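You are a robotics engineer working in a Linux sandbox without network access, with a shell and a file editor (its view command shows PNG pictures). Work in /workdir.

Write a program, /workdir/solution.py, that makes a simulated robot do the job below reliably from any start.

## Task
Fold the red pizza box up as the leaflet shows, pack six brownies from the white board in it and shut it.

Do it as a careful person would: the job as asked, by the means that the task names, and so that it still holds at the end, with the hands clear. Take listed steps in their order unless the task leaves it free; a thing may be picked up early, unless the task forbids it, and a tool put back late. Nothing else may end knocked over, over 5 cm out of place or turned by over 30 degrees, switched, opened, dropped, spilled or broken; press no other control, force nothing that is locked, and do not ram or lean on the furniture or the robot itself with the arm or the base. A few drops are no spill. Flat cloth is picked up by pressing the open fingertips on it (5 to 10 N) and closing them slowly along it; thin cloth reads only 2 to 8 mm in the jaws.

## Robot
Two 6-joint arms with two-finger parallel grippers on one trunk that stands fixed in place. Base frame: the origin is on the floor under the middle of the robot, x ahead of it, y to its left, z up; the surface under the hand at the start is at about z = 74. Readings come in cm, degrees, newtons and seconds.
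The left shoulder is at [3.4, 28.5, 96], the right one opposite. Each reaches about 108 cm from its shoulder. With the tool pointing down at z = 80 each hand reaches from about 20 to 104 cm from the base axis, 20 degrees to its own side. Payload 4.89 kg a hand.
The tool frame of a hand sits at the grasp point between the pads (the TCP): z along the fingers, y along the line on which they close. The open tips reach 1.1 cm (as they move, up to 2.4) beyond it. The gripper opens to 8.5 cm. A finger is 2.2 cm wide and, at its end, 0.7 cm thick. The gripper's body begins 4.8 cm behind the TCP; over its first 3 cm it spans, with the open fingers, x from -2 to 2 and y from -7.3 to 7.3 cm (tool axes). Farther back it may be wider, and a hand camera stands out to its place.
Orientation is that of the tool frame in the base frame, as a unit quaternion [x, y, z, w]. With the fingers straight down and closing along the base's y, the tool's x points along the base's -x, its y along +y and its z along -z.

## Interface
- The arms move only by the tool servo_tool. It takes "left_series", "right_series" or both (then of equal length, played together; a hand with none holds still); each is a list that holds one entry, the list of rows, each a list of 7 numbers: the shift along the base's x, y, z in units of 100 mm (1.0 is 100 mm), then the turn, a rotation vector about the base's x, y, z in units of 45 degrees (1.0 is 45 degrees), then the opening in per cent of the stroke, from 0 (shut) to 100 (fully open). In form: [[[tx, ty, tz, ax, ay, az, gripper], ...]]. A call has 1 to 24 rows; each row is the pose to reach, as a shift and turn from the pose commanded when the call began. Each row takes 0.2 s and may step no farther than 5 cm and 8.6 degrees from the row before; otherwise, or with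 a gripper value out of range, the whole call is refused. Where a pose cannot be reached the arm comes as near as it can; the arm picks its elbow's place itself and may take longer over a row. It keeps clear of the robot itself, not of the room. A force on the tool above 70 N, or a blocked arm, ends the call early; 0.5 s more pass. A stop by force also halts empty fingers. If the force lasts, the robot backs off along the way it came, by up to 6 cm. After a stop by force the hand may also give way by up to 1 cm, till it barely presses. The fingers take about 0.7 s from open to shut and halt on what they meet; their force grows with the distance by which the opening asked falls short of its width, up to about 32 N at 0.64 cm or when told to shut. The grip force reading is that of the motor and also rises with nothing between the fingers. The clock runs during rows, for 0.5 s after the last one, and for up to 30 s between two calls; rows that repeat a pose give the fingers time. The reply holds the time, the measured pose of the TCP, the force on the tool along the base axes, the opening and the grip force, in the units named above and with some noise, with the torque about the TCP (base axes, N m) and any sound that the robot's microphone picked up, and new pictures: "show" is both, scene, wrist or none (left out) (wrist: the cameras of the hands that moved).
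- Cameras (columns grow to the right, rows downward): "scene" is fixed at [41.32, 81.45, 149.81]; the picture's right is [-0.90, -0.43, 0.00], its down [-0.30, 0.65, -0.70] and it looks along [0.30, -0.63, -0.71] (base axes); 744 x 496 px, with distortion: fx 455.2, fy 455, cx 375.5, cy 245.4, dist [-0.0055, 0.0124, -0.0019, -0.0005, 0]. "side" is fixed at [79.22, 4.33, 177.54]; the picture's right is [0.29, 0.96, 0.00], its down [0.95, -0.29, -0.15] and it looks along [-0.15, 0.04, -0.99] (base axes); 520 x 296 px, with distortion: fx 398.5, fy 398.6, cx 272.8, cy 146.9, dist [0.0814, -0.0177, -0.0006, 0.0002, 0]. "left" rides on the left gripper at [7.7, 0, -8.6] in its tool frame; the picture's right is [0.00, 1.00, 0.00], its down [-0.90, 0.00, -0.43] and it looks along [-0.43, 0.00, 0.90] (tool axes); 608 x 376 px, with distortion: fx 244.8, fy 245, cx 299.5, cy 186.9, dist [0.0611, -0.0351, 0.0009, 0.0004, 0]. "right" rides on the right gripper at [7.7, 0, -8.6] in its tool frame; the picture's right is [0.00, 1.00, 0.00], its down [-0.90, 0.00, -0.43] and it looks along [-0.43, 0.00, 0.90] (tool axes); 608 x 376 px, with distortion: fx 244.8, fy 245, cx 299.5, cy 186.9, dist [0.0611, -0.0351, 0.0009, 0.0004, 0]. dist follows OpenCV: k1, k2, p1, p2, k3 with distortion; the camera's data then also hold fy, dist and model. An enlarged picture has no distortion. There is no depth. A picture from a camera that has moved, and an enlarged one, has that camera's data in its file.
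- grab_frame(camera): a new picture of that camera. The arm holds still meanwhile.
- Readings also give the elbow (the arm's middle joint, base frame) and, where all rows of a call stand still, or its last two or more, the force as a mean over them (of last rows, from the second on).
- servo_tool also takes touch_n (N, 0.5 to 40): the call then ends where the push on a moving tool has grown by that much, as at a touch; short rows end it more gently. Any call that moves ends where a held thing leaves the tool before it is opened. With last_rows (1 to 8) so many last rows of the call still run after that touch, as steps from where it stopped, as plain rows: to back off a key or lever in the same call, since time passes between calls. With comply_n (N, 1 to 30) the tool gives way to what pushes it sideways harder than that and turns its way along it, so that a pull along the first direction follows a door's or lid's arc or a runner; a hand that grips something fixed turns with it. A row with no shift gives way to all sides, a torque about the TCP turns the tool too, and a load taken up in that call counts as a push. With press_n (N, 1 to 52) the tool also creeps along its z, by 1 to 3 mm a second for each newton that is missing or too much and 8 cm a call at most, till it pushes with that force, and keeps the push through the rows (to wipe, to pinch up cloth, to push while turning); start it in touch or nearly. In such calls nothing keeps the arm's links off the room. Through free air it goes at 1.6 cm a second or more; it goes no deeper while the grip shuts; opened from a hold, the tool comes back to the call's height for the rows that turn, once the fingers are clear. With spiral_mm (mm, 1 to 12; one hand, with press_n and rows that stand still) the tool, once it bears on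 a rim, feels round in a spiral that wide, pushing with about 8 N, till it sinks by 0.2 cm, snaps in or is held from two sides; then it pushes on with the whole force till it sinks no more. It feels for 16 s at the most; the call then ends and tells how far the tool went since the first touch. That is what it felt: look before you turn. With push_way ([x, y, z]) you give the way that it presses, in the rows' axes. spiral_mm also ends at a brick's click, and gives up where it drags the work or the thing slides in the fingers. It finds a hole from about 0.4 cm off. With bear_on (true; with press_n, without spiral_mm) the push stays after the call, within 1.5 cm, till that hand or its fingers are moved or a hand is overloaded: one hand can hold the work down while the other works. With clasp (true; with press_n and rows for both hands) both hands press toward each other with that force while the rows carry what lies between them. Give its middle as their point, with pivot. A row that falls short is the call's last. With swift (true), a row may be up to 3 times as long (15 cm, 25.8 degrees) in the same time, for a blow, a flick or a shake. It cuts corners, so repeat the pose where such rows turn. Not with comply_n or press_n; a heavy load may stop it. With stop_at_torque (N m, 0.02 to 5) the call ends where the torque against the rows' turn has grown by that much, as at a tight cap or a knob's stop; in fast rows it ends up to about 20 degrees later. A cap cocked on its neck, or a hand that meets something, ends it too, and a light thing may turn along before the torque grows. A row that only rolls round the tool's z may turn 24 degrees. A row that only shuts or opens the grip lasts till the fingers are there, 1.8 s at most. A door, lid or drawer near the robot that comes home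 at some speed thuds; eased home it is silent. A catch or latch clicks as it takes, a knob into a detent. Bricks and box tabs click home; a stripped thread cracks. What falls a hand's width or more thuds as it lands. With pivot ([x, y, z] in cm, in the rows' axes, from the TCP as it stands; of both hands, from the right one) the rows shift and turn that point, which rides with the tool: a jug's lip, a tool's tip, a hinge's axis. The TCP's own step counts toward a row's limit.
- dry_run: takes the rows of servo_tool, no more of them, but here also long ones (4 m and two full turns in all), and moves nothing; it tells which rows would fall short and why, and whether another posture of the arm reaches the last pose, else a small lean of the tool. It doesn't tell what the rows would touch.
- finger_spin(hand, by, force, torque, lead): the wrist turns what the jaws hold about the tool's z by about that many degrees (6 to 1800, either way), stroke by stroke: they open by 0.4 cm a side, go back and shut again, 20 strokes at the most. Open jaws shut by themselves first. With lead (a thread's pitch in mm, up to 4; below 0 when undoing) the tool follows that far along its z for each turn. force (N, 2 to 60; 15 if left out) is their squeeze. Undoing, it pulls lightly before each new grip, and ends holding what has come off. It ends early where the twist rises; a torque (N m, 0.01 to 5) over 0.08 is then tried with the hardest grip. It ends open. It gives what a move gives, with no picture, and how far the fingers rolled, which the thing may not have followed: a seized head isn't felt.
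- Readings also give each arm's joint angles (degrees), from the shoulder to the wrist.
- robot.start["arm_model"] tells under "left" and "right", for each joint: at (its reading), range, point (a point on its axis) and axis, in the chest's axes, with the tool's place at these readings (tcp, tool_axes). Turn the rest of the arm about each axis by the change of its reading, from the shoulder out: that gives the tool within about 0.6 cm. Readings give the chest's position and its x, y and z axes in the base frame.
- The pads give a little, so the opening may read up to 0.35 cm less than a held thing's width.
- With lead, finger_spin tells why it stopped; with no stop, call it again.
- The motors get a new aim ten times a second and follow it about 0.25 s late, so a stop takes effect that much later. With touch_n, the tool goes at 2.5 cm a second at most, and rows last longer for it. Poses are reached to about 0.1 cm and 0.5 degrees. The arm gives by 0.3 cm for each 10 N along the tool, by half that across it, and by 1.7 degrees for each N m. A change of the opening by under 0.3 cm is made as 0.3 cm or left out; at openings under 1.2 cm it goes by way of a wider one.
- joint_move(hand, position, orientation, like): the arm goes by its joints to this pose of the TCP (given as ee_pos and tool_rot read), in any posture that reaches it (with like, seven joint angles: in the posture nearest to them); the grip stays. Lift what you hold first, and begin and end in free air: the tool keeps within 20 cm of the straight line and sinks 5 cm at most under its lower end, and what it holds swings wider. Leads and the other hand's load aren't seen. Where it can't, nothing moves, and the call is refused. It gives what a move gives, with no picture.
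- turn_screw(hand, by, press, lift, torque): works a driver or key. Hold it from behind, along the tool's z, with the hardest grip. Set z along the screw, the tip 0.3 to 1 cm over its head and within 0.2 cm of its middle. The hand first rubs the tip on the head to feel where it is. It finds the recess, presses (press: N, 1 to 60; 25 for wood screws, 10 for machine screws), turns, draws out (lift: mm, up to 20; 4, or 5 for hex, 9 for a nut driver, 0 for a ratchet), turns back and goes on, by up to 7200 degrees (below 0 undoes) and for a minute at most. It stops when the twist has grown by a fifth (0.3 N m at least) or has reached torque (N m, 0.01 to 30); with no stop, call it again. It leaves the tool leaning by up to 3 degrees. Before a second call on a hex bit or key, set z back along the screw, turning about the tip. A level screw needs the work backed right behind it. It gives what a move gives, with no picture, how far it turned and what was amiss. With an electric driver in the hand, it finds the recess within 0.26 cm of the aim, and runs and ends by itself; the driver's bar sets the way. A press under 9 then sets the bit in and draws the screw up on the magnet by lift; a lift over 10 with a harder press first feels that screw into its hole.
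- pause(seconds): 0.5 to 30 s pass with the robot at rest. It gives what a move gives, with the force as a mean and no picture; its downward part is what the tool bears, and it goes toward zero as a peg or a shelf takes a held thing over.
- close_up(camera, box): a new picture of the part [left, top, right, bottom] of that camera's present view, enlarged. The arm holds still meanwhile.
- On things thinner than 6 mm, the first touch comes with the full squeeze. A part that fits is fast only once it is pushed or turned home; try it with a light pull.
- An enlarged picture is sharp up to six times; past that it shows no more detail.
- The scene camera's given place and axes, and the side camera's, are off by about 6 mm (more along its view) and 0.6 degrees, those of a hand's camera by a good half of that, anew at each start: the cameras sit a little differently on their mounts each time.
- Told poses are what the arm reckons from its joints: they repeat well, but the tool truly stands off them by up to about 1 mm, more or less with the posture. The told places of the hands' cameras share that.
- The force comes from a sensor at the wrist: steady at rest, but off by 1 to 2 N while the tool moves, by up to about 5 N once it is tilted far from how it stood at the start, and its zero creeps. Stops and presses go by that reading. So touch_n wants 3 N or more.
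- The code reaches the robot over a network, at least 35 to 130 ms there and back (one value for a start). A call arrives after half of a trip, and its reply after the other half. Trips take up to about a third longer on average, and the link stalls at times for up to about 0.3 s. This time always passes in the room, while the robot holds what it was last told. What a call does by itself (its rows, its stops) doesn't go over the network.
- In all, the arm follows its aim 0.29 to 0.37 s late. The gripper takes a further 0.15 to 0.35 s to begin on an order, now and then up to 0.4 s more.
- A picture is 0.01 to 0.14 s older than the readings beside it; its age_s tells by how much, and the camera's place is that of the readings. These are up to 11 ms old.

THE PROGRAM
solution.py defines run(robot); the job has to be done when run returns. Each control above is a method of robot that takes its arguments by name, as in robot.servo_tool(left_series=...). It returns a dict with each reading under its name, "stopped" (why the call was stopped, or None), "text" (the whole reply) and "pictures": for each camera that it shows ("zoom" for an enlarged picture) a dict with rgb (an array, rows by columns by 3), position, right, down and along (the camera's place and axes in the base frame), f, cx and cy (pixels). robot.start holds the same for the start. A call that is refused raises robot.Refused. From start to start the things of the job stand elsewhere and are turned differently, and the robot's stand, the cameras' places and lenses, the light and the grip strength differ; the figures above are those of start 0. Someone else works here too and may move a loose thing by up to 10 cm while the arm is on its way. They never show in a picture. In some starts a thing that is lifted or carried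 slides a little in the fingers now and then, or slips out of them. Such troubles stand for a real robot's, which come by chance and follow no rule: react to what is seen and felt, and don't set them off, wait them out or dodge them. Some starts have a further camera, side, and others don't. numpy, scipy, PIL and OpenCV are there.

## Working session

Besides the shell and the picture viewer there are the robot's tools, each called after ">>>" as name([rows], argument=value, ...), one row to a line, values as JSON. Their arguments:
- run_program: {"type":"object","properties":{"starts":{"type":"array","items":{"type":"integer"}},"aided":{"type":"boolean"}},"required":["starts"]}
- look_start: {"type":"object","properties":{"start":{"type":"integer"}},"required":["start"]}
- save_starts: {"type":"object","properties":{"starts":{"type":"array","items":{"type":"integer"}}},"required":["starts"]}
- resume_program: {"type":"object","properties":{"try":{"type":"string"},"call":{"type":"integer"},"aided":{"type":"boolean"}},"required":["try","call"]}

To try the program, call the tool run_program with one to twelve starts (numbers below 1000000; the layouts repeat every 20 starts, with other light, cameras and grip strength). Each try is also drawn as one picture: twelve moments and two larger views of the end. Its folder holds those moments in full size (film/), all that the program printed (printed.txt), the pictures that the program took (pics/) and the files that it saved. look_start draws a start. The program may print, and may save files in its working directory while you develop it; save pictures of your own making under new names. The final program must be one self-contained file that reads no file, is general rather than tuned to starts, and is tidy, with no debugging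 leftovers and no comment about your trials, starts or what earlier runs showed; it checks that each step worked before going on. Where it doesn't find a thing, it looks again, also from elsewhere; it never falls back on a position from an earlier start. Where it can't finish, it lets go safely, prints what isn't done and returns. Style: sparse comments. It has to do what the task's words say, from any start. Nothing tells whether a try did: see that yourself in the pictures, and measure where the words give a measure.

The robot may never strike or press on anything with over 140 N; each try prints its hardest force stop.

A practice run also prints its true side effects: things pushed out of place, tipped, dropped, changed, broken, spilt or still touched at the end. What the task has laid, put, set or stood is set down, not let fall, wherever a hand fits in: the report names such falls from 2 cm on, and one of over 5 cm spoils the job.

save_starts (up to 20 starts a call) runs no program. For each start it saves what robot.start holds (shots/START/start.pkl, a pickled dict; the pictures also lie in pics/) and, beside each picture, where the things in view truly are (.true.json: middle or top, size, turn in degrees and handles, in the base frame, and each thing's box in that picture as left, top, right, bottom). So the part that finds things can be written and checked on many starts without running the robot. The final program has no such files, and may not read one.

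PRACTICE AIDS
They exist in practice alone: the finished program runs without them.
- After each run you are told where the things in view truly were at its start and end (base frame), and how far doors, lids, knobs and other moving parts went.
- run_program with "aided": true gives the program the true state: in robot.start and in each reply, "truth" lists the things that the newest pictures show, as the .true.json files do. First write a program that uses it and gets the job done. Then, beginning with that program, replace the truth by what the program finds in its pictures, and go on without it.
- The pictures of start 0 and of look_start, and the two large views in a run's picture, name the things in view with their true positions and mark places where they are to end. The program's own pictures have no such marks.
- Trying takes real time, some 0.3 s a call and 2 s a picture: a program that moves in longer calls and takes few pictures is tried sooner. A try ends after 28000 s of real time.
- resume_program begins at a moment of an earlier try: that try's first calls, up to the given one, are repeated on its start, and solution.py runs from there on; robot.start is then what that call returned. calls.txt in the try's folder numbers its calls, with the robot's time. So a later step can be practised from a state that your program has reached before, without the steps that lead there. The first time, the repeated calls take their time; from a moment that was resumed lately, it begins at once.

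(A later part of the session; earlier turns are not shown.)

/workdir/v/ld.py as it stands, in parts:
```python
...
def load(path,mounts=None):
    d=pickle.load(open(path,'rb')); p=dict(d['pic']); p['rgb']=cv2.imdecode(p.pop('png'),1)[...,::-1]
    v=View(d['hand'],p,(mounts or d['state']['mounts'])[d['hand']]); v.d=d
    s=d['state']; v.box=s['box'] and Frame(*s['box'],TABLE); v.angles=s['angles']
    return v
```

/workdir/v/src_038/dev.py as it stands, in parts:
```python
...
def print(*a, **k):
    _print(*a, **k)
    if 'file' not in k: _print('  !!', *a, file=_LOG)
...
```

```bash
cd /workdir; cut -c1-200 runs/040_start0/log.txt
```

```text
3 look#1 l [67.06 21.14] -17.4 q=142/194=0.73 d=0.08 err=[-0.04 -0.16] -0.4 
    survey [ 65.27 -16.05  75.03] -5.56
6 look#3 l [66.91 21.37] -17.0 q=163/210=0.78 d=0.08 err=[-0.19  0.07] 0.0 
8 look#5 l [66.8 21.3] -17.2 q=199/270=0.74 d=0.05 err=[-0.3  0. ] -0.2 
11 look#7 l [66.83 21.26] -17.1 q=107/204=0.52 d=0.10 err=[-0.27 -0.04] -0.1 
14 look#9 l [66.9  21.33] -17.0 q=164/213=0.77 d=0.08 err=[-0.2   0.03] 0.0 
14 look#9 l [67.16 21.29] -16.8 q=1279/1385=0.92 d=0.10 err=[ 0.06 -0.01] 0.2 
    rise 387.0 29.68
    edge 50.0
22 look#11 l [67.06 21.3 ] -16.9 q=145/162=0.90 d=0.06 err=[-0.04 -0.  ] 0.1 
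28 bear r tip=[ 0.   -3.52  0.61] F=[-2.1  3.5 42.1] op=2.95 gf=4.7 oF=[-0.  1.  0.] 
28 look#12 l [67.07 21.3 ] -16.9 q=134/162=0.83 d=0.07 err=[-0.03 -0.1 ] 0.1 
30 look#13 l [67.06 21.22] -16.8 q=187/221=0.85 d=0.05 err=[-0.04 -0.18] 0.2 
    hidden 61
37 nudged l tip=[14.9  29.64  0.54] F=[-0.7  0.1  0.6] op=3.48 gf=0.3 oF=[-3.  4. 42.] 
42 look#14 l [67.05 21.22] -16.8 q=186/220=0.85 d=0.05 err=[-0.05 -0.08] 0.2 
    hidden 20
48 nudged l tip=[14.82 29.18  0.53] F=[-0.2  0.6  0.1] op=3.52 gf=0.0 oF=[-2.  3. 42.] 
53 look#15 l [67.08 21.21] -16.8 q=188/221=0.85 d=0.05 err=[-0.02 -0.09] 0.2 
    hidden 21
59 nudged l tip=[14.79 29.42  0.5 ] F=[-0.9  0.7  0.3] op=3.48 gf=0.0 oF=[-2.  4. 42.] 
64 look#16 l [67.06 21.2 ] -16.8 q=189/221=0.86 d=0.05 err=[-0.04 -0.1 ] 0.2 
    hidden 22
70 nudged l tip=[14.77 29.33  0.52] F=[-0.5  0.8  0.2] op=3.48 gf=0.1 oF=[-2.  4. 42.] 
77 card l tip=[-8.71  1.    0.29] F=[1.  0.9 2.3] op=0.0 gf=26.4 oF=[-1.  2. 42.] stopped in row 5 (left hand): the force on the tool changed 
81 table l tip=[-15.04   1.02   0.01] F=[-3.3 -0.5  6. ] op=0.0 gf=25.8 oF=[-3.  2. 41.] 
83 edge l tip=[-14.88   0.99   0.02] F=[-16.2   2.5   8.3] op=0.0 gf=25.6 oF=[-3.  2. 40.] 
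87 risen l tip=[-13.77   1.04   2.15] F=[-15.9   2.9   2.6] op=0.0 gf=25.3 oF=[ 1.  0. 42.] 
    felt -0.75 15
93 peak l tip=[-7.31  0.98  2.74] F=[-5.3 -0.2  2.4] op=0.0 gf=25.7 oF=[ 0. -0. 42.] 
102 look#17 l [67.38 21.05] -17.5 q=107/142=0.75 d=0.08 err=[-0.12 -0.05] -0.5 NW=77/77
108 wall held l tip=[-9.98  4.01  2.4 ] F=[ 2.  -0.   2.1] op=0.29 gf=26.8 oF=[ 0. -0. 42.] 
118 look#18 l [62.94 19.61] -0.4 q=129/149=0.87 d=0.07 err=[-0.06 -0.09] -0.4 
120 look#19 l [62.95 19.62] -0.4 q=136/149=0.91 d=0.07 err=[-0.05 -0.08] -0.4 
125 bear r tip=[-0.07 -3.52  0.59] F=[-1.5  4.4 41.1] op=3.19 gf=6.2 oF=[-0.  1.  0.] 
125 look#20 l [62.94 19.62] -0.4 q=124/150=0.83 d=0.07 err=[-0.06 -0.08] -0.4 
131 card l tip=[8.77 1.04 0.3 ] F=[-0.1  0.9  1.9] op=0.0 gf=26.0 oF=[-1.  4. 44.] stopped in row 6 (left hand): the force on the tool changed 
134 table l tip=[15.07  0.95  0.02] F=[6.4 0.3 2. ] op=0.0 gf=25.6 oF=[-2.  2. 43.] 
135 edge l tip=[14.96  0.96  0.03] F=[15.1 -0.1  0.1] op=0.0 gf=25.8 oF=[-2.  2. 44.] 
138 risen l tip=[13.96  1.02  2.57] F=[14.8  1.2  1.7] op=0.0 gf=25.3 oF=[-3.  1. 44.] 
    felt -0.31 15
144 peak l tip=[7.9  1.01 2.85] F=[5.1 1.2 0.4] op=0.0 gf=25.6 oF=[-3.  1. 44.] 
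154 look#21 l [62.9  19.58] -0.1 q=107/143=0.75 d=0.09 err=[ 0.   -0.02] -0.1 FW=75/75
163 ear l tip=[7.86 6.35 2.43] F=[-0.1  0.8  0.5] op=0.0 gf=18.0 oF=[-3.  0. 44.] 
166 look#22 l [62.85 19.56] -0.2 q=135/155=0.87 d=0.08 err=[-0.15 -0.04] -0.2 FBE=91/91
175 ear l tip=[-7.8   6.36  2.37] F=[1.  1.1 0.3] op=0.0 gf=24.5 oF=[-4.  0. 44.] 
178 look#23 l [62.89 19.56] -0.2 q=148/172=0.86 d=0.08 err=[-0.11 -0.04] -0.2 NBE=93/92
187 look#24 r [62.94 19.43] -0.3 q=116/128=0.91 d=0.05 err=[ 0.04 -0.07] -0.3 
192 bear l tip=[-0.15  6.53  0.58] F=[-1.  -2.3 35.9] op=3.17 gf=5.8 oF=[ 0. -1. -0.] 
192 look#25 r [62.93 19.44] -0.3 q=110/129=0.85 d=0.06 err=[ 0.03 -0.06] -0.3 
201 ear r tip=[ 6.48 -7.83  2.36] F=[-0.7 -1.   0.1] op=0.0 gf=25.6 oF=[-1. -2. 36.] 
204 look#26 r [62.96 19.46] -0.4 q=111/131=0.85 d=0.06 err=[ 0.06 -0.04] -0.4 FFE=75/75
212 ear r tip=[-6.46 -7.83  2.41] F=[ 0.4 -0.9  0.2] op=0.0 gf=25.7 oF=[-1. -2. 35.] 
214 look#27 r [62.98 19.49] -0.4 q=131/148=0.89 d=0.06 err=[ 0.08 -0.01] -0.4 NFE=74/74
219 card r tip=[  0.1  -14.29   0.18] F=[ 0.  -0.3  0.4] op=0.0 gf=20.9 oF=[-1. -1. 35.] stopped in row 6 (right hand): the force on the tool changed
222 table r tip=[ -0.01 -20.89  -0.12] F=[ 0.2 -3.3  3.5] op=0.0 gf=21.5 oF=[ 1. -2. 36.] 
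224 edge r tip=[ -0.   -20.69  -0.1 ] F=[  1.3 -14.3   5.7] op=0.0 gf=21.5 oF=[ 1. -1. 35.] 
225 edge r tip=[  0.02 -20.63  -0.1 ] F=[ -1.2 -16.9   6.5] op=0.0 gf=20.7 oF=[ 0.  1. 36.] 
229 risen r tip=[  0.02 -19.53   2.41] F=[ -0.4 -16.9   4.6] op=0.0 gf=21.1 oF=[-1.  5. 35.] 
    felt -0.79 15
233 look#28 r [62.99 19.73] -0.3 q=130/148=0.88 d=0.08 err=[ 0.09 -0.07] -0.3 inner=35/34
238 pinched r tip=[  0.03 -16.05   2.65] F=[-2.4 -2.1 -0.4] op=0.29 gf=26.5 oF=[ 0.  4. 36.] 
242 front up r tip=[-0.   -9.67  7.41] F=[ 0.1 -5.4 -2.6] op=0.29 gf=26.6 oF=[-0.  4. 36.] 
246 look#29 r [62.99 19.69] -0.4 q=109/149=0.73 d=0.09 err=[ 0.09 -0.11] -0.4 front=44/44
253 roll r tip=[-3.48 -7.22  6.96] F=[-0.7 -1.5  8.8] op=0.0 gf=22.1 oF=[-0.  3. 35.] 
259 taken l tip=[ 5.16 -5.79  6.86] F=[-2.1  7.6 17.5] op=0.0 gf=22.0 oF=[-0. -1.  0.] 
    [1] taken: inner=72 top=7 NFE=96 front=89 FFE=97 FW=75 NW=75 FBE=91 ([63.0, 19.5, 74.1], 0.0, 0)
265 roll l tip=[ 5.53 -7.12  4.68] F=[ 0.5 18.5 37.3] op=0.0 gf=22.1 oF=[-0. -7.  0.] 
    [2] roll: NFE=99 inner=94 FFE=102 top=8 front=92 FW=82 NW=81 FBE=91 ([64.1, 18.5, 74.1], -9.0, 0)
270 pinched r tip=[-4.91 -9.87  2.6 ] F=[ 0.5 -1.4  0. ] op=2.64 gf=25.8 oF=[-1.  2. -1.] 
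  !! inner wall: the two walls did not come together
277 look#30 r [62.36 19.3 ] 0.8 q=94/112=0.84 d=0.09 err=[ 0.06 -0.1 ] -0.2 front=48/51 top=50/19 inner=37/69
279 look#31 r [62.37 19.28] 0.8 q=97/112=0.87 d=0.09 err=[ 0.07 -0.12] -0.2 top=50/19 inner=37/69
284 bear l tip=[0.01 6.51 0.57] F=[ 0.5 -3.  29. ] op=3.19 gf=5.3 oF=[ 0. -1. -0.] 
284 look#32 r [62.38 19.27] 0.8 q=92/113=0.81 d=0.10 err=[ 0.08 -0.13] -0.2 top=49/19 inner=37/69 NBE=86/92
291 roll r tip=[-3.53 -7.3   6.61] F=[-0.4 -1.3  0.5] op=0.0 gf=24.8 oF=[-0. -3. 30.] 
296 taken l tip=[ 4.96 -5.94  6.12] F=[-0.8  2.7  0.8] op=0.0 gf=26.4 oF=[-1. -2.  1.] 
    [3] taken: inner=69 NFE=76 top=19 FFE=75 front=51 FW=74 NW=75 FBE=91 ([62.2, 19.5, 74.1], 1.0, 0)
302 roll l tip=[ 5.04 -7.73  3.04] F=[-1.   3.4  0.2] op=0.0 gf=25.6 oF=[ 1. -2. -1.] 
    [4] roll: NFE=74 FFE=55 front=26 inner=68 top=19 NW=75 FW=74 FBE=91 ([62.6, 23.8, 74.2], -1.0, 0)
307 pinched r tip=[-5.   -9.9   2.56] F=[ 0.5 -0.5 -0.2] op=0.48 gf=9.2 oF=[-1.  2. -0.] 
  !! inner wall: the two walls did not come together
313 look#33 r [61.77 24.4 ] -0.2 q=105/157=0.67 d=0.09 err=[ 0.07 -0.1 ] -0.2 front=21/26 top=48/16 inner=27/54 NFE=74/66 FW=81/70 FFE=75/59
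318 look#34 r [61.81 24.41] -0.2 q=112/145=0.77 d=0.08 err=[ 0.11 -0.09] -0.2 top=44/16 inner=25/54
323 bear l tip=[-0.09  6.47  0.58] F=[ 0.1 -2.8 29.5] op=3.17 gf=4.7 oF=[ 0. -1.  0.] 
323 look#35 r [61.75 24.42] -0.2 q=101/143=0.71 d=0.10 err=[ 0.05 -0.08] -0.2 top=43/16 inner=25/54
330 roll r tip=[-3.56 -7.27  6.61] F=[-0.5 -1.9  0.5] op=0.0 gf=24.4 oF=[-0. -3. 29.] 
335 taken l tip=[ 5.03 -5.99  6.07] F=[-0.9  2.1 -0.2] op=0.0 gf=25.3 oF=[-0. -2.  0.] 
    [5] taken: inner=69 NFE=74 FFE=75 top=19 front=36 FW=69 NW=66 FBE=90 ([61.6, 24.6, 74.1], 0.0, 0)
341 roll l tip=[ 4.96 -7.76  2.93] F=[-0.8  2.7  0. ] op=0.0 gf=25.6 oF=[ 1. -2.  3.] 
    [6] roll: NFE=88 FFE=88 inner=127 front=21 NW=72 FW=73 top=32 NBE=92 ([61.6, 25.0, 74.2], -1.0, 0)
346 pinched r tip=[-5.03 -9.85  2.63] F=[-0.9 -1.1  1.9] op=0.29 gf=10.9 oF=[-1.  3.  0.] 
  !! inner wall: the two walls did not come together
352 look#36 r [61.39 23.04] 0.9 q=133/172=0.77 d=0.08 err=[ 0.09 -0.16] -0.1 front=26/31 top=45/19 inner=53/76 FFE=90/75
356 look#37 r [61.4  23.05] 0.9 q=139/170=0.82 d=0.07 err=[ 0.1  -0.15] -0.1 top=41/19 inner=55/76
361 bear l tip=[-0.05  6.46  0.58] F=[-1.2 -3.9 29.9] op=3.12 gf=3.7 oF=[ 0. -0. -0.] 
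361 look#38 r [61.41 23.02] 0.9 q=133/170=0.78 d=0.08 err=[ 0.11 -0.18] -0.1 top=38/19 inner=57/76
  !! Stopped: the tabs did not click home. Not done: inner wall and tabs, wings and flap of the lid, back wall, packing six brownies, shutting the lid.
    [7] end: inner=76 top=19 front=31 FFE=75 NFE=74 FBE=90 NBE=92 back=0 ([61.2, 23.3, 74.1], 1.0, 0)
```

```bash
cd /workdir && cut -c1-200 runs/040_start18/log.txt | sed -n 1,70p; echo; cut -c1-200 runs/040_start11/log.txt | sed -n 1,45p; echo; grep -n -E "hidden|nudged" runs/040_start*/log.txt | cut -c1-200
```

```text
4 look#1 l [48.22 31.9 ] -6.5 q=247/247=1.00 d=0.04 err=[-0.08  0.2 ] 0.5 
    survey [42.39 -9.79 75.11] 3.04
7 look#3 l [48.33 31.88] -6.4 q=270/270=1.00 d=0.04 err=[0.03 0.18] 0.6 
8 look#5 l [48.41 31.84] -6.4 q=244/257=0.95 d=0.04 err=[0.11 0.14] 0.6 
12 look#7 l [48.49 31.67] -6.5 q=176/202=0.87 d=0.06 err=[ 0.19 -0.03] 0.5 
12 look#7 l [48.21 31.73] -6.8 q=1250/1331=0.94 d=0.04 err=[-0.09  0.03] 0.2 
    rise 493.21 102.72
    edge 29.75
16 look#9 l [48.28 31.68] -6.8 q=141/162=0.87 d=0.06 err=[-0.02 -0.02] 0.2 
21 bear r tip=[-0.06 -3.47  0.79] F=[-1.2  6.8 41.7] op=3.2 gf=4.8 oF=[-1.  1. -0.] 
21 look#10 l [48.29 31.69] -6.8 q=135/162=0.83 d=0.07 err=[-0.01 -0.01] 0.2 
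23 look#11 l [48.21 31.77] -6.8 q=192/220=0.87 d=0.05 err=[-0.09  0.07] 0.2 
    hidden 16
29 nudged l tip=[-12.5   28.23   0.55] F=[-0.5  0.3 -0.1] op=3.56 gf=0.0 oF=[-1.  6. 42.] 
34 look#12 l [48.23 31.71] -6.8 q=192/219=0.88 d=0.05 err=[-0.07  0.01] 0.2 
    hidden 0
39 card l tip=[-8.8   1.02  0.32] F=[-0.8  0.   0.3] op=0.0 gf=24.1 oF=[-2.  5. 42.] stopped in row 5 (left hand): the force on the tool changed 
  !! near wall: stopped in row 11 (left hand): the force on the tool passed its limit at 70 N (the readings are from after the stop); the commanded pose is now the measured one
44 look#13 l [48.31 31.69] -6.8 q=139/175=0.79 d=0.07 err=[ 0.01 -0.01] 0.2 NW=0/0
49 bear r tip=[-0.06 -3.48  0.82] F=[-1.2  7.  41.7] op=3.2 gf=5.1 oF=[-1. -0. -0.] 
53 card l tip=[-8.79  0.95  0.31] F=[-1.1  0.5  0.1] op=0.0 gf=23.4 oF=[-3.  5. 42.] stopped in row 6 (left hand): the force on the tool changed 
56 table l tip=[-15.05   1.     0.01] F=[-6.9  1.1  7.5] op=0.0 gf=23.5 oF=[-3.  6. 42.] 
58 edge l tip=[-14.95   0.99   0.02] F=[-15.6   1.1   9.8] op=0.0 gf=22.7 oF=[-2.  5. 42.] 
61 risen l tip=[-14.13   1.     2.3 ] F=[-14.    3.    0.5] op=0.0 gf=23.3 oF=[ 1.  2. 42.] 
    felt -0.43 0
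67 peak l tip=[-7.64  1.    2.85] F=[-5.4  0.4  1.2] op=0.0 gf=23.6 oF=[ 1.  2. 42.] 
76 look#14 l [48.47 31.62] -6.9 q=109/141=0.77 d=0.08 err=[-0.03  0.02] 0.1 NW=77/77
82 wall held l tip=[-10.04   4.03   2.43] F=[-1.2  0.9  1.3] op=0.32 gf=25.2 oF=[ 1.  1. 42.] 
92 look#15 l [46.53 28.07] -0.5 q=140/151=0.93 d=0.07 err=[ 0.03 -0.03] -0.5 
93 look#16 l [46.52 28.04] -0.5 q=137/150=0.91 d=0.07 err=[ 0.02 -0.06] -0.5 
98 bear r tip=[-0.   -3.51  0.77] F=[-2.1  7.8 42.4] op=3.12 gf=4.6 oF=[-1.  1. -0.] 
98 look#17 l [46.54 28.01] -0.5 q=127/151=0.84 d=0.08 err=[-0.06 -0.09] -0.5 
102 card l tip=[8.71 0.97 0.32] F=[-0.4  0.6  0.6] op=0.0 gf=24.5 oF=[-1.  5. 42.] stopped in row 6 (left hand): the force on the tool changed 
105 table l tip=[15.04  0.96  0.02] F=[ 3.9 -1.   3.6] op=0.0 gf=23.7 oF=[-1.  5. 43.] 
107 edge l tip=[14.87  0.98  0.03] F=[15.3 -0.9  0.8] op=0.0 gf=23.8 oF=[-5.  6. 43.] 
110 risen l tip=[13.92  1.01  2.5 ] F=[14.7 -1.1  3.5] op=0.0 gf=24.2 oF=[-5.  6. 43.] 
    felt -0.39 15
  !! far wall: stopped in row 3 (left hand): the force on the tool passed its limit at 70 N (the readings are from after the stop); the commanded pose is now the measured one
116 look#18 l [46.43 28.04] -0.1 q=116/148=0.78 d=0.08 err=[0.03 0.04] -0.1 FW=42/42
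121 bear r tip=[-0.04 -3.56  0.8 ] F=[-1.5  3.6 42.9] op=3.16 gf=5.9 oF=[-0. -0. -0.] 
128 peak l tip=[8.11 1.06 2.84] F=[ 4.6 -0.2  1.3] op=0.0 gf=23.7 oF=[-2.  3. 43.] 
138 look#19 l [46.39 28.06] -0.0 q=113/144=0.78 d=0.09 err=[-0.01  0.06] -0.0 FW=73/74
147 ear l tip=[7.87 6.37 2.38] F=[-1.1  0.3  0.1] op=0.0 gf=24.5 oF=[-2.  3. 43.] 
150 look#20 l [46.4  27.99] -0.0 q=138/157=0.88 d=0.08 err=[ 0.   -0.01] -0.0 FBE=90/90
159 ear l tip=[-7.84  6.41  2.39] F=[ 0.3  0.4 -0.1] op=0.0 gf=24.0 oF=[-1.  3. 43.] 
162 look#21 l [46.43 27.91] 0.0 q=154/175=0.88 d=0.08 err=[-0.07 -0.09] 0.0 NBE=90/91
171 look#22 r [46.35 27.89] -0.1 q=110/120=0.92 d=0.06 err=[-0.05 -0.01] -0.1 
176 bear l tip=[-0.17  6.44  0.56] F=[ 1.9 -7.2 36.5] op=3.25 gf=6.9 oF=[ 0.  0. -0.] 
176 look#23 r [46.36 27.9 ] -0.1 q=111/120=0.93 d=0.06 err=[-0.04  0.  ] -0.1 
184 ear r tip=[ 6.5  -7.84  2.38] F=[-0.3  0.3  0.2] op=0.0 gf=17.3 oF=[ 2. -6. 37.] 
187 look#24 r [46.32 27.93] -0.1 q=116/126=0.92 d=0.06 err=[-0.08  0.03] -0.1 FFE=75/75
194 ear r tip=[-6.49 -7.79  2.4 ] F=[0.5 0.  0.1] op=0.0 gf=24.0 oF=[ 1. -5. 36.] 
197 look#25 r [46.33 27.95] -0.1 q=134/144=0.93 d=0.06 err=[-0.07  0.05] -0.1 NFE=75/76
201 card r tip=[  0.01 -14.33   0.31] F=[-0.2  0.9  0.4] op=0.0 gf=23.7 oF=[ 1. -5. 37.] stopped in row 5 (right hand): the force on the tool changed
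204 table r tip=[ -0.04 -20.86   0.02] F=[-0.7 -3.   4.4] op=0.0 gf=23.7 oF=[ 1. -5. 36.] 
206 edge r tip=[ -0.01 -20.64   0.01] F=[ -0.7 -15.4   6.5] op=0.0 gf=23.3 oF=[ 1. -1. 36.] 
208 risen r tip=[  0.   -19.56   2.51] F=[  1.  -14.6   4.6] op=0.0 gf=24.8 oF=[-0.  5. 35.] 
    felt -0.7 15
212 look#26 r [46.32 28.25] 0.0 q=128/141=0.91 d=0.08 err=[-0.08  0.05] 0.0 inner=35/36
218 pinched r tip=[  0.07 -16.07   2.6 ] F=[-2.3  0.2 -0.3] op=0.32 gf=24.5 oF=[ 1.  3. 35.] 
221 front up r tip=[ 0.03 -9.75  7.42] F=[ 0.8 -4.1 -4.2] op=0.28 gf=24.8 oF=[ 1.  3. 35.] 
226 look#27 r [46.32 28.21] 0.0 q=111/143=0.78 d=0.08 err=[-0.08  0.01] 0.0 front=44/45
233 roll r tip=[-3.42 -7.21  7.07] F=[-1.9  1.3 11. ] op=0.0 gf=19.9 oF=[ 1.  3. 34.] 
238 taken l tip=[ 5.05 -5.75  6.81] F=[-3.5  6.6 17.9] op=0.0 gf=19.9 oF=[ 0. -0. -0.] 
    [1] taken: inner=72 top=6 NFE=99 front=92 FFE=103 FW=74 NW=76 FBE=90 ([46.4, 27.9, 74.1], 0.0, 0)
244 roll l tip=[ 5.48 -6.94  5.03] F=[-0.6 21.4 52.8] op=0.0 gf=20.0 oF=[-0. -6. -1.] 
    [2] roll: NFE=99 inner=91 FFE=105 front=92 top=8 NW=80 FW=81 FBE=90 ([47.5, 27.2, 74.1], -6.0, 0)
250 pinched r tip=[-4.97 -9.9   2.52] F=[ 0.   0.5 -0.8] op=3.96 gf=23.4 oF=[0. 0. 1.] 
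  !! inner wall: the two walls did not come together
257 look#28 r [45.57 27.79] 0.7 q=85/112=0.76 d=0.10 err=[-0.03 -0.01] -0.3 front=48/52 top=51/12 inner=33/71

3 look#1 l [62.67 26.29] -4.4 q=165/191=0.86 d=0.08 err=[-0.13  0.09] 0.6 
    survey [ 64.03 -11.41  74.82] -1.91
7 look#3 l [62.79 26.25] -4.3 q=253/270=0.94 d=0.05 err=[-0.01  0.05] 0.7 
9 look#5 l [62.82 26.2 ] -4.3 q=217/256=0.85 d=0.04 err=[ 0.02 -0.  ] 0.7 
12 look#7 l [62.75 26.22] -4.5 q=144/194=0.74 d=0.07 err=[-0.05  0.02] 0.5 
12 look#7 l [62.83 26.28] -4.3 q=1244/1323=0.94 d=0.04 err=[0.03 0.08] 0.7 
    rise 271.52 56.22
    edge 50.0
16 look#9 l [62.83 26.19] -4.3 q=140/162=0.86 d=0.07 err=[ 0.03 -0.01] 0.7 
22 bear r tip=[-0.05 -3.53  0.79] F=[-2.9  3.7 41.1] op=3.17 gf=5.2 oF=[0. 1. 1.] 
22 look#10 l [62.84 26.18] -4.3 q=129/162=0.80 d=0.07 err=[ 0.04 -0.02] -0.3 
24 look#11 l [62.89 26.14] -4.3 q=206/240=0.86 d=0.04 err=[ 0.09 -0.06] -0.3 
    hidden 0
30 card l tip=[-8.77  0.99  0.25] F=[0.2 0.1 0.5] op=0.0 gf=25.5 oF=[-3.  3. 41.] stopped in row 6 (left hand): the force on the tool changed 
32 table l tip=[-15.16   1.06  -0.19] F=[-7.9  1.8  3. ] op=0.0 gf=26.8 oF=[-3.  3. 41.] 
34 edge l tip=[-15.05   1.05  -0.19] F=[-17.1   3.4   6.2] op=0.0 gf=26.1 oF=[-2.  4. 41.] 
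  !! near wall: stopped in row 10 (right hand): the force on the tool passed its limit at 70 N (the readings are from after the stop); the commanded pose is now the measured one
40 look#12 l [63.34 26.02] -5.3 q=145/178=0.81 d=0.07 err=[0.04 0.02] -0.3 NW=-0/0
45 bear r tip=[-0.32 -3.52  0.82] F=[-3.6  5.6 42. ] op=3.12 gf=6.4 oF=[-0.  0.  0.] 
50 card l tip=[-8.74  1.02  0.26] F=[0.2 0.9 0.2] op=0.0 gf=25.3 oF=[-3.  6. 41.] stopped in row 6 (left hand): the force on the tool changed 
53 table l tip=[-15.1    1.02  -0.22] F=[-5.8 -0.1  2.9] op=0.0 gf=25.0 oF=[-3.  6. 42.] 
54 edge l tip=[-14.97   1.03  -0.22] F=[-15.6   1.6   3.5] op=0.0 gf=24.7 oF=[-2.  5. 41.] 
57 risen l tip=[-13.66   1.04   2.08] F=[-16.8   1.4   3.8] op=0.0 gf=25.8 oF=[ 1.  2. 40.] 
    felt -0.9 15
63 peak l tip=[-7.2   0.9   2.74] F=[-5.3 -0.5  2.3] op=0.0 gf=24.7 oF=[-0.  2. 41.] 
72 look#13 l [63.96 25.76] -6.6 q=110/142=0.77 d=0.08 err=[0.06 0.06] 0.4 NW=77/76
77 wall held l tip=[-10.12   3.93   2.37] F=[-1.6 -1.8  0.3] op=0.29 gf=27.6 oF=[-0.  1. 41.] 
86 look#14 l [63.08 23.34] 0.2 q=137/150=0.91 d=0.07 err=[ 0.08 -0.06] 0.2 
88 look#15 l [63.08 23.36] 0.2 q=136/150=0.91 d=0.07 err=[ 0.08 -0.04] 0.2 
92 bear r tip=[-0.   -3.53  0.78] F=[-3.5  3.2 42. ] op=3.08 gf=4.7 oF=[0. 0. 1.] 
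92 look#16 l [63.09 23.36] 0.2 q=126/150=0.84 d=0.08 err=[ 0.09 -0.04] 0.2 
97 card l tip=[8.65 1.   0.19] F=[ 0.6 -0.8  2.5] op=0.0 gf=26.4 oF=[-3.  3. 42.] stopped in row 6 (left hand): the force on the tool changed 
100 table l tip=[15.02  0.99 -0.11] F=[2.2 1.  3.4] op=0.0 gf=27.0 oF=[-3.  3. 42.] 
101 edge l tip=[14.78  0.99 -0.11] F=[14.2 -0.   1. ] op=0.0 gf=26.2 oF=[-4.  3. 42.] 
103 edge l tip=[14.73  1.01 -0.09] F=[15.6 -0.3  0.7] op=0.0 gf=26.4 oF=[-4.  3. 43.] 
106 risen l tip=[13.74  1.05  2.42] F=[16.3  0.8  3.5] op=0.0 gf=26.7 oF=[-6.  2. 43.] 
    felt -0.62 15
113 peak l tip=[7.48 0.99 2.91] F=[ 5.4 -0.2  0.9] op=0.0 gf=26.8 oF=[-5.  2. 43.] 
122 look#17 l [62.97 23.25] 0.7 q=110/144=0.76 d=0.09 err=[ 0.07 -0.05] 0.7 FW=75/75
132 ear l tip=[7.81 6.42 2.44] F=[-0.5  0.6  1.2] op=0.0 gf=26.5 oF=[-5.  2. 43.] 
135 look#18 l [62.97 23.31] 0.6 q=137/155=0.88 d=0.08 err=[0.07 0.01] 0.6 FBE=90/91
145 ear l tip=[-7.8   6.36  2.44] F=[1.  0.1 0.9] op=0.0 gf=19.2 oF=[-4.  1. 43.] 
148 look#19 l [62.98 23.28] 0.7 q=152/171=0.89 d=0.08 err=[ 0.08 -0.02] 0.7 NBE=92/91
155 look#20 r [62.92 23.29] 0.5 q=112/124=0.90 d=0.06 err=[0.02 0.09] 0.5 
160 bear l tip=[-0.11  6.44  0.48] F=[-1.1 -6.9 36.8] op=3.19 gf=6.2 oF=[ 0. -0. -0.] 

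runs/040_start0/log.txt:14:    hidden 61
runs/040_start0/log.txt:15:37 nudged l tip=[14.9  29.64  0.54] F=[-0.7  0.1  0.6] op=3.48 gf=0.3 oF=[-3.  4. 42.] 
runs/040_start0/log.txt:17:    hidden 20
runs/040_start0/log.txt:18:48 nudged l tip=[14.82 29.18  0.53] F=[-0.2  0.6  0.1] op=3.52 gf=0.0 oF=[-2.  3. 42.] 
runs/040_start0/log.txt:20:    hidden 21
runs/040_start0/log.txt:21:59 nudged l tip=[14.79 29.42  0.5 ] F=[-0.9  0.7  0.3] op=3.48 gf=0.0 oF=[-2.  4. 42.] 
runs/040_start0/log.txt:23:    hidden 22
runs/040_start0/log.txt:24:70 nudged l tip=[14.77 29.33  0.52] F=[-0.5  0.8  0.2] op=3.48 gf=0.1 oF=[-2.  4. 42.] 
runs/040_start1/log.txt:15:    hidden 0
runs/040_start11/log.txt:13:    hidden 0
runs/040_start13/log.txt:13:    hidden 123
runs/040_start13/log.txt:14:31 nudged l tip=[14.95 30.55  0.5 ] F=[-1.2 -0.8  0.5] op=3.56 gf=0.0 oF=[-4.  3. 43.] 
runs/040_start13/log.txt:16:    hidden 20
runs/040_start13/log.txt:17:42 nudged l tip=[14.77 30.34  0.45] F=[-0.7 -0.8  0.1] op=3.53 gf=0.1 oF=[-4.  2. 43.] 
runs/040_start13/log.txt:19:    hidden 12
runs/040_start13/log.txt:20:52 nudged l tip=[14.72 30.62  0.5 ] F=[-0.6 -0.2  0. ] op=3.47 gf=0.1 oF=[-4.  2. 44.] 
runs/040_start13/log.txt:22:    hidden 8
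runs/040_start13/log.txt:23:63 nudged l tip=[14.7  30.82  0.5 ] F=[-0.6 -0.1  0.6] op=3.47 gf=0.0 oF=[-4.  3. 43.] 
runs/040_start14/log.txt:13:    hidden 0
runs/040_start18/log.txt:13:    hidden 16
runs/040_start18/log.txt:14:29 nudged l tip=[-12.5   28.23   0.55] F=[-0.5  0.3 -0.1] op=3.56 gf=0.0 oF=[-1.  6. 42.] 
runs/040_start18/log.txt:16:    hidden 0
```

```bash
cd /workdir && ls runs/040_start18 | head -80 | tr '\n' ' '; echo; sed -n 1,75p runs/040_start18/calls.txt | cut -c1-220; cat runs/040_start18/printed.txt | cut -c1-250
```

```text
calls.txt film film.png log.txt pics printed.txt s01_taken.jpg s02_roll.jpg s03_taken.jpg s04_roll.jpg s05_taken.jpg s06_roll.jpg s07_end.jpg solution.py view001.pkl view002.pkl view003.pkl view004.pkl view005.pkl view006.pkl view007.pkl view008.pkl view009.pkl view010.pkl view011.pkl view012.pkl view013.pkl view014.pkl view015.pkl view016.pkl view017.pkl view018.pkl view019.pkl view020.pkl view021.pkl view022.pkl view023.pkl view024.pkl view025.pkl view026.pkl view027.pkl view028.pkl view029.pkl view030.pkl view031.pkl view032.pkl view033.pkl view034.pkl view035.pkl view036.pkl view037.pkl 
1 1.4 s servo_tool
2 3.5 s servo_tool
3 3.6 s grab_frame
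4 3.7 s grab_frame
5 6.6 s servo_tool
6 6.7 s grab_frame
7 6.8 s grab_frame
8 8.5 s servo_tool
9 8.8 s grab_frame
10 8.9 s grab_frame
11 11.6 s servo_tool
12 11.7 s grab_frame
13 11.8 s grab_frame
14 14.4 s servo_tool
15 15.8 s servo_tool
16 15.9 s grab_frame
17 17.4 s servo_tool
18 18.9 s servo_tool
19 20.8 s servo_tool
20 20.9 s grab_frame
21 22.6 s servo_tool
22 22.7 s grab_frame
23 26.4 s servo_tool
24 28.8 s servo_tool
25 30.6 s servo_tool
26 33.9 s servo_tool
27 34.0 s grab_frame
28 37.0 s servo_tool
29 38.7 s servo_tool
30 41.5 s servo_tool
31 42.8 s servo_tool
32 44.5 s servo_tool
33 44.6 s grab_frame
34 46.0 s servo_tool
35 47.5 s servo_tool
36 49.4 s servo_tool
37 51.5 s servo_tool
38 53.3 s servo_tool
39 56.2 s servo_tool
40 57.8 s servo_tool
41 61.3 s servo_tool
42 63.9 s servo_tool
43 67.4 s servo_tool
44 73.0 s pause
45 74.5 s servo_tool
46 76.3 s servo_tool
47 76.3 s grab_frame
48 78.9 s servo_tool
49 81.1 s servo_tool
50 82.1 s servo_tool
51 83.7 s servo_tool
52 84.6 s servo_tool
53 87.2 s servo_tool
54 88.8 s servo_tool
55 89.9 s servo_tool
56 91.6 s servo_tool
57 91.7 s grab_frame
58 93.2 s servo_tool
59 93.3 s grab_frame
60 94.8 s servo_tool
61 96.2 s servo_tool
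62 98.2 s servo_tool
63 98.2 s grab_frame
64 100.6 s servo_tool
65 102.4 s servo_tool
66 105.3 s servo_tool
67 106.8 s servo_tool
68 109.8 s servo_tool
69 112.3 s servo_tool
70 113.4 s servo_tool
71 114.5 s servo_tool
72 116.4 s servo_tool
73 116.5 s grab_frame
74 117.8 s servo_tool
75 119.3 s servo_tool
near wall: stopped in row 11 (left hand): the force on the tool passed its limit at 70 N (the readings are from after the stop); the commanded pose is now the measured one
far wall: stopped in row 3 (left hand): the force on the tool passed its limit at 70 N (the readings are from after the stop); the commanded pose is now the measured one
inner wall: the two walls did not come together
inner wall: the two walls did not come together
inner wall: the two walls did not come together
Stopped: the tabs did not click home. Not done: inner wall and tabs, wings and flap of the lid, back wall, packing six brownies, shutting the lid.
```

```bash
cd /workdir && cat v/vw.py v/ld.py; cd v && python3 vw.py a.png ../runs/040_start0/view013.pkl ../runs/040_start0/view014.pkl ../runs/040_start0/view016.pkl ../runs/040_start0/view017.pkl ../runs/040_start0/view018.pkl ../runs/040_start0/view021.pkl
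```

```text
import sys,pickle,cv2,numpy as np
ims=[]
for p in sys.argv[2:]:
    d=pickle.load(open(p,'rb')); im=cv2.imdecode(d['pic']['png'],1); cv2.putText(im,p[5:],(4,14),0,0.45,(255,255,0),1); ims.append(im)
while len(ims)%2: ims.append(ims[0]*0)
cv2.imwrite(sys.argv[1],np.vstack([np.hstack(ims[i:i+2]) for i in range(0,len(ims),2)]))
import pickle,cv2,numpy as np,glob,sys
G={"note":lambda *a:print("   ",*a)}
exec(open('/workdir/src/core.py').read()+open('/workdir/src/see.py').read()+open('/workdir/src/fold.py').read(),G)
globals().update({k:v for k,v in G.items() if not k.startswith('__')})
np.set_printoptions(precision=2,suppress=True,linewidth=200)
def load(path,mounts=None):
    d=pickle.load(open(path,'rb')); p=dict(d['pic']); p['rgb']=cv2.imdecode(p.pop('png'),1)[...,::-1]
    v=View(d['hand'],p,(mounts or d['state']['mounts'])[d['hand']]); v.d=d
    s=d['state']; v.box=s['box'] and Frame(*s['box'],TABLE); v.angles=s['angles']
    return v
```

View /workdir/v/a.png

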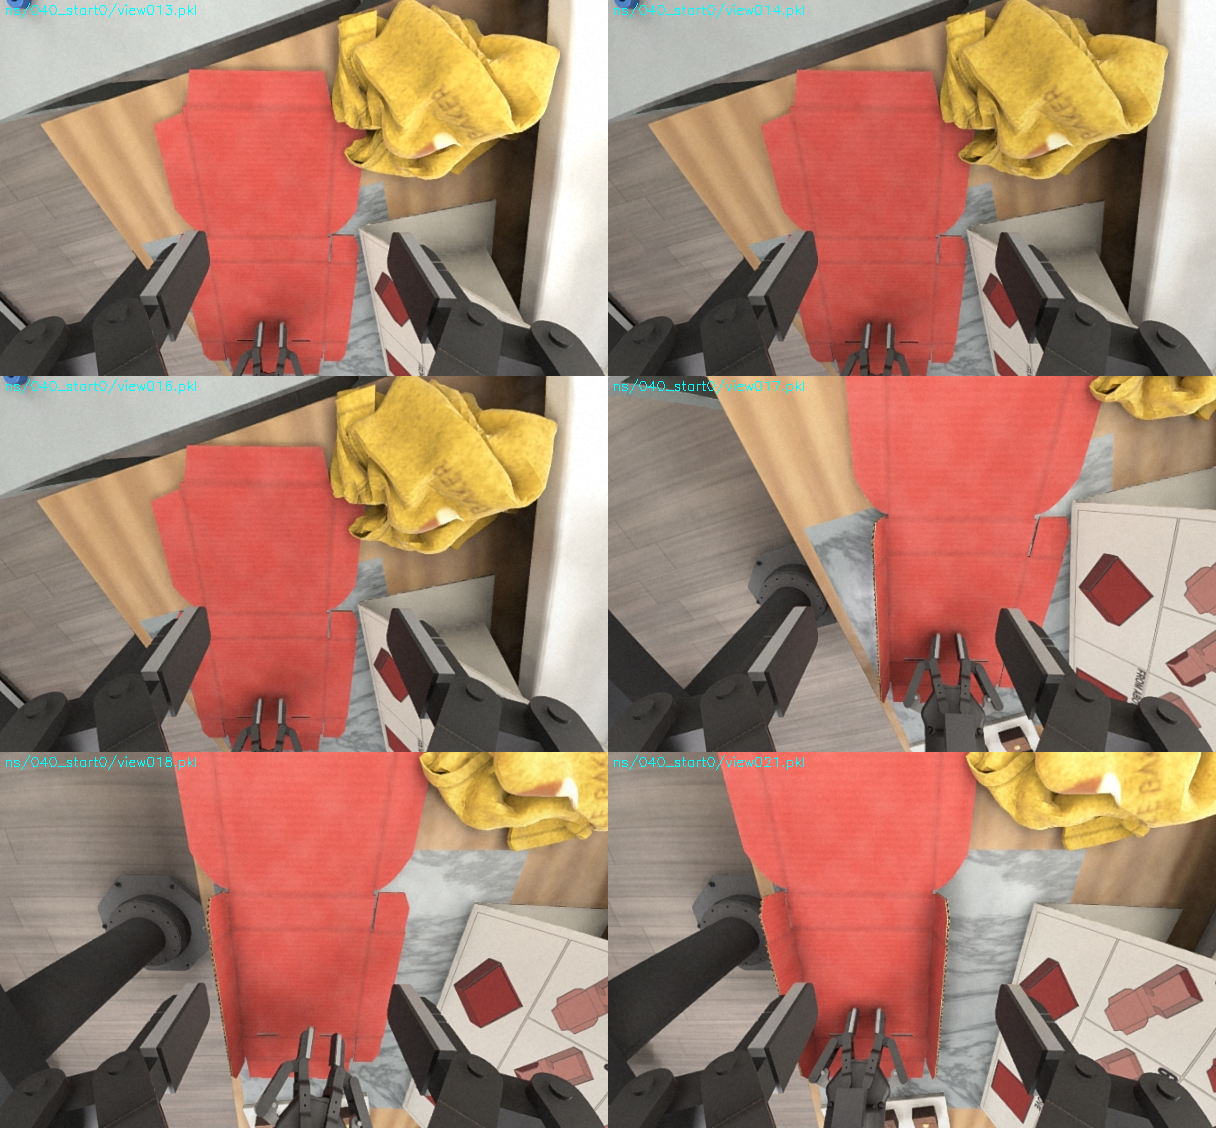

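```bash
cd /workdir/v && cat > t1.py <<'E'
from ld import *
for s in (0,13,18):
    print('start',s)
    for f in sorted(glob.glob(f'../runs/040_start{s}/view*.pkl'))[:22]:
        d=pickle.load(open(f,'rb'))
        T={t['name']:t for t in d['truth'] or []}
        for k,t in T.items():
            if 'shirt' in k.lower(): 
                b=T.get('red pizza box')
                print(f[-7:-4],k,{a:b_ for a,b_ in t.items() if a not in('name','box')}, b and (b['centre'],b['yaw']))
E
python3 t1.py | cut -c1-230
```

```text
start 0
start 13
start 18
```

```bash
cd /workdir/v && python3 - <<'E'
import pickle,json,glob
d=pickle.load(open('../runs/040_start0/view013.pkl','rb'))
for t in d['truth']: print(str(t)[:220])
for f in glob.glob('../shots/0/pics/*.true.json'):
    j=json.load(open(f)); print(f,[t['name'] for t in (j if isinstance(j,list) else j.get('things',[]))])
E
ls ../runs/040_start0/film; cat ../runs/040_start0/printed.txt | tail -3
```

```text
{'name': 'red pizza box', 'centre': [67.1, 21.4, 74.1], 'size': [19.3, 20.3, 0.3], 'yaw': -17.0, 'tilt': 0, 'foot_top_z': [74.0, 74.3]}
{'name': 'brownie', 'centre': [74.1, -17.9, 76.2], 'size': [4.5, 4.5, 2.5], 'yaw': 95.0, 'tilt': 0, 'foot_top_z': [75.0, 77.5]}
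{'name': 'red pizza box inside', 'top': [67.2, 21.5, 74.3], 'size': [16.6, 16.6], 'yaw': -17.0}
{'name': 'brownie', 'centre': [66.2, -19.2, 76.2], 'size': [4.5, 4.5, 2.5], 'yaw': 105.0, 'tilt': 0, 'foot_top_z': [75.0, 77.5]}
{'name': 'brownie', 'centre': [72.7, -10.0, 76.2], 'size': [4.5, 4.5, 2.5], 'yaw': 103.0, 'tilt': 0, 'foot_top_z': [75.0, 77.5]}
{'name': 'brownie', 'centre': [58.3, -20.6, 76.2], 'size': [4.5, 4.5, 2.5], 'yaw': 94.0, 'tilt': 0, 'foot_top_z': [75.0, 77.5]}
{'name': 'brownie', 'centre': [64.8, -11.4, 76.2], 'size': [4.5, 4.5, 2.5], 'yaw': 102.0, 'tilt': 0, 'foot_top_z': [75.0, 77.5]}
{'name': 'brownie', 'centre': [56.9, -12.7, 76.2], 'size': [4.5, 4.5, 2.5], 'yaw': 97.0, 'tilt': 0, 'foot_top_z': [75.0, 77.5]}
{'name': 'red pizza box front wall', 'centre': [63.5, 9.3, 74.1], 'moves': 'turns', 'axis': [-0.96, 0.29, 0.0], 'pivot': [64.2, 11.6, 74.1], 'now': 0.0, 'shut_open': [90.0, 0.0]}
{'name': 'red pizza box wall top', 'centre': [62.7, 6.7, 74.2], 'moves': 'turns', 'axis': [-0.96, 0.29, 0.0], 'pivot': [62.8, 7.0, 74.2], 'now': -0.0, 'shut_open': [90.0, 0.0]}
{'name': 'red pizza box left side', 'centre': [55.6, 24.9, 74.1], 'moves': 'turns', 'axis': [0.29, 0.96, 0.0], 'pivot': [57.9, 24.2, 74.1], 'now': 0.0, 'shut_open': [90.0, 0.0]}
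{'name': 'red pizza box right side', 'centre': [78.7, 17.8, 74.1], 'moves': 'turns', 'axis': [-0.29, -0.96, 0.0], 'pivot': [76.4, 18.5, 74.1], 'now': 0.0, 'shut_open': [90.0, 0.0]}
{'name': 'red pizza box inner wall', 'centre': [61.9, 4.1, 74.2], 'handles': [[61.4, 2.6, 74.2]], 'moves': 'turns', 'axis': [-0.96, 0.29, 0.0], 'pivot': [62.6, 6.4, 74.2], 'now': -0.0, 'shut_open': [90.0, 0.0]}
{'name': 'red pizza box left front ear', 'centre': [51.9, 12.7, 74.2], 'handles': [[52.2, 10.2, 74.2]], 'moves': 'turns', 'axis': [-0.96, 0.29, 0.0], 'pivot': [52.7, 15.5, 74.1], 'now': 0.0, 'shut_open': [90.0, 0.0]}
{'name': 'red pizza box right front ear', 'centre': [75.0, 5.7, 74.2], 'handles': [[73.9, 3.6, 74.2]], 'moves': 'turns', 'axis': [-0.96, 0.29, 0.0], 'pivot': [75.9, 8.4, 74.1], 'now': 0.0, 'shut_open': [90.0, 0.0]}
{'name': 'red pizza box back wall', 'centre': [70.8, 33.4, 74.2], 'moves': 'turns', 'axis': [0.96, -0.29, 0.0], 'pivot': [70.1, 31.1, 74.1], 'now': 0.3, 'shut_open': [90.0, 0.0]}
../shots/0/pics/000_side.true.json ['red pizza box', 'brownie', 'red pizza box inside', 'brownie', 'brownie', 'brownie', 'brownie', 'brownie', 'red pizza box left side', 'red pizza box left front ear', 'red pizza box front wall', 'red pizza box wall top', 'red pizza box inner wall', 'red pizza box left back ear', 'white board', 'red pizza box back wall']
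../shots/0/pics/000_scene.true.json ['red pizza box', 'brownie', 'red pizza box inside', 'brownie', 'brownie', 'brownie', 'brownie', 'brownie', 'red pizza box left side', 'red pizza box left front ear', 'red pizza box front wall', 'red pizza box wall top', 'red pizza box inner wall', 'red pizza box left back ear', 'white board', 'red pizza box back wall']
../shots/0/pics/000_right.true.json ['red pizza box', 'brownie', 'red pizza box inside', 'brownie', 'brownie', 'brownie', 'brownie', 'brownie', 'red pizza box left side', 'red pizza box left front ear', 'red pizza box front wall', 'red pizza box wall top', 'red pizza box inner wall', 'red pizza box left back ear', 'white board', 'red pizza box back wall']
../shots/0/pics/000_left.true.json ['red pizza box', 'brownie', 'red pizza box inside', 'brownie', 'brownie', 'brownie', 'brownie', 'brownie', 'red pizza box left side', 'red pizza box left front ear', 'red pizza box front wall', 'red pizza box wall top', 'red pizza box inner wall', 'red pizza box left back ear', 'white board', 'red pizza box back wall']
00_0s.png
01_18s.png
02_42s.png
03_64s.png
04_87s.png
05_105s.png
06_134s.png
07_162s.png
08_212s.png
09_250s.png
10_311s.png
11_365s.png
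inner wall: the two walls did not come together
inner wall: the two walls did not come together
Stopped: the tabs did not click home. Not done: inner wall and tabs, wings and flap of the lid, back wall, packing six brownies, shutting the lid.
```

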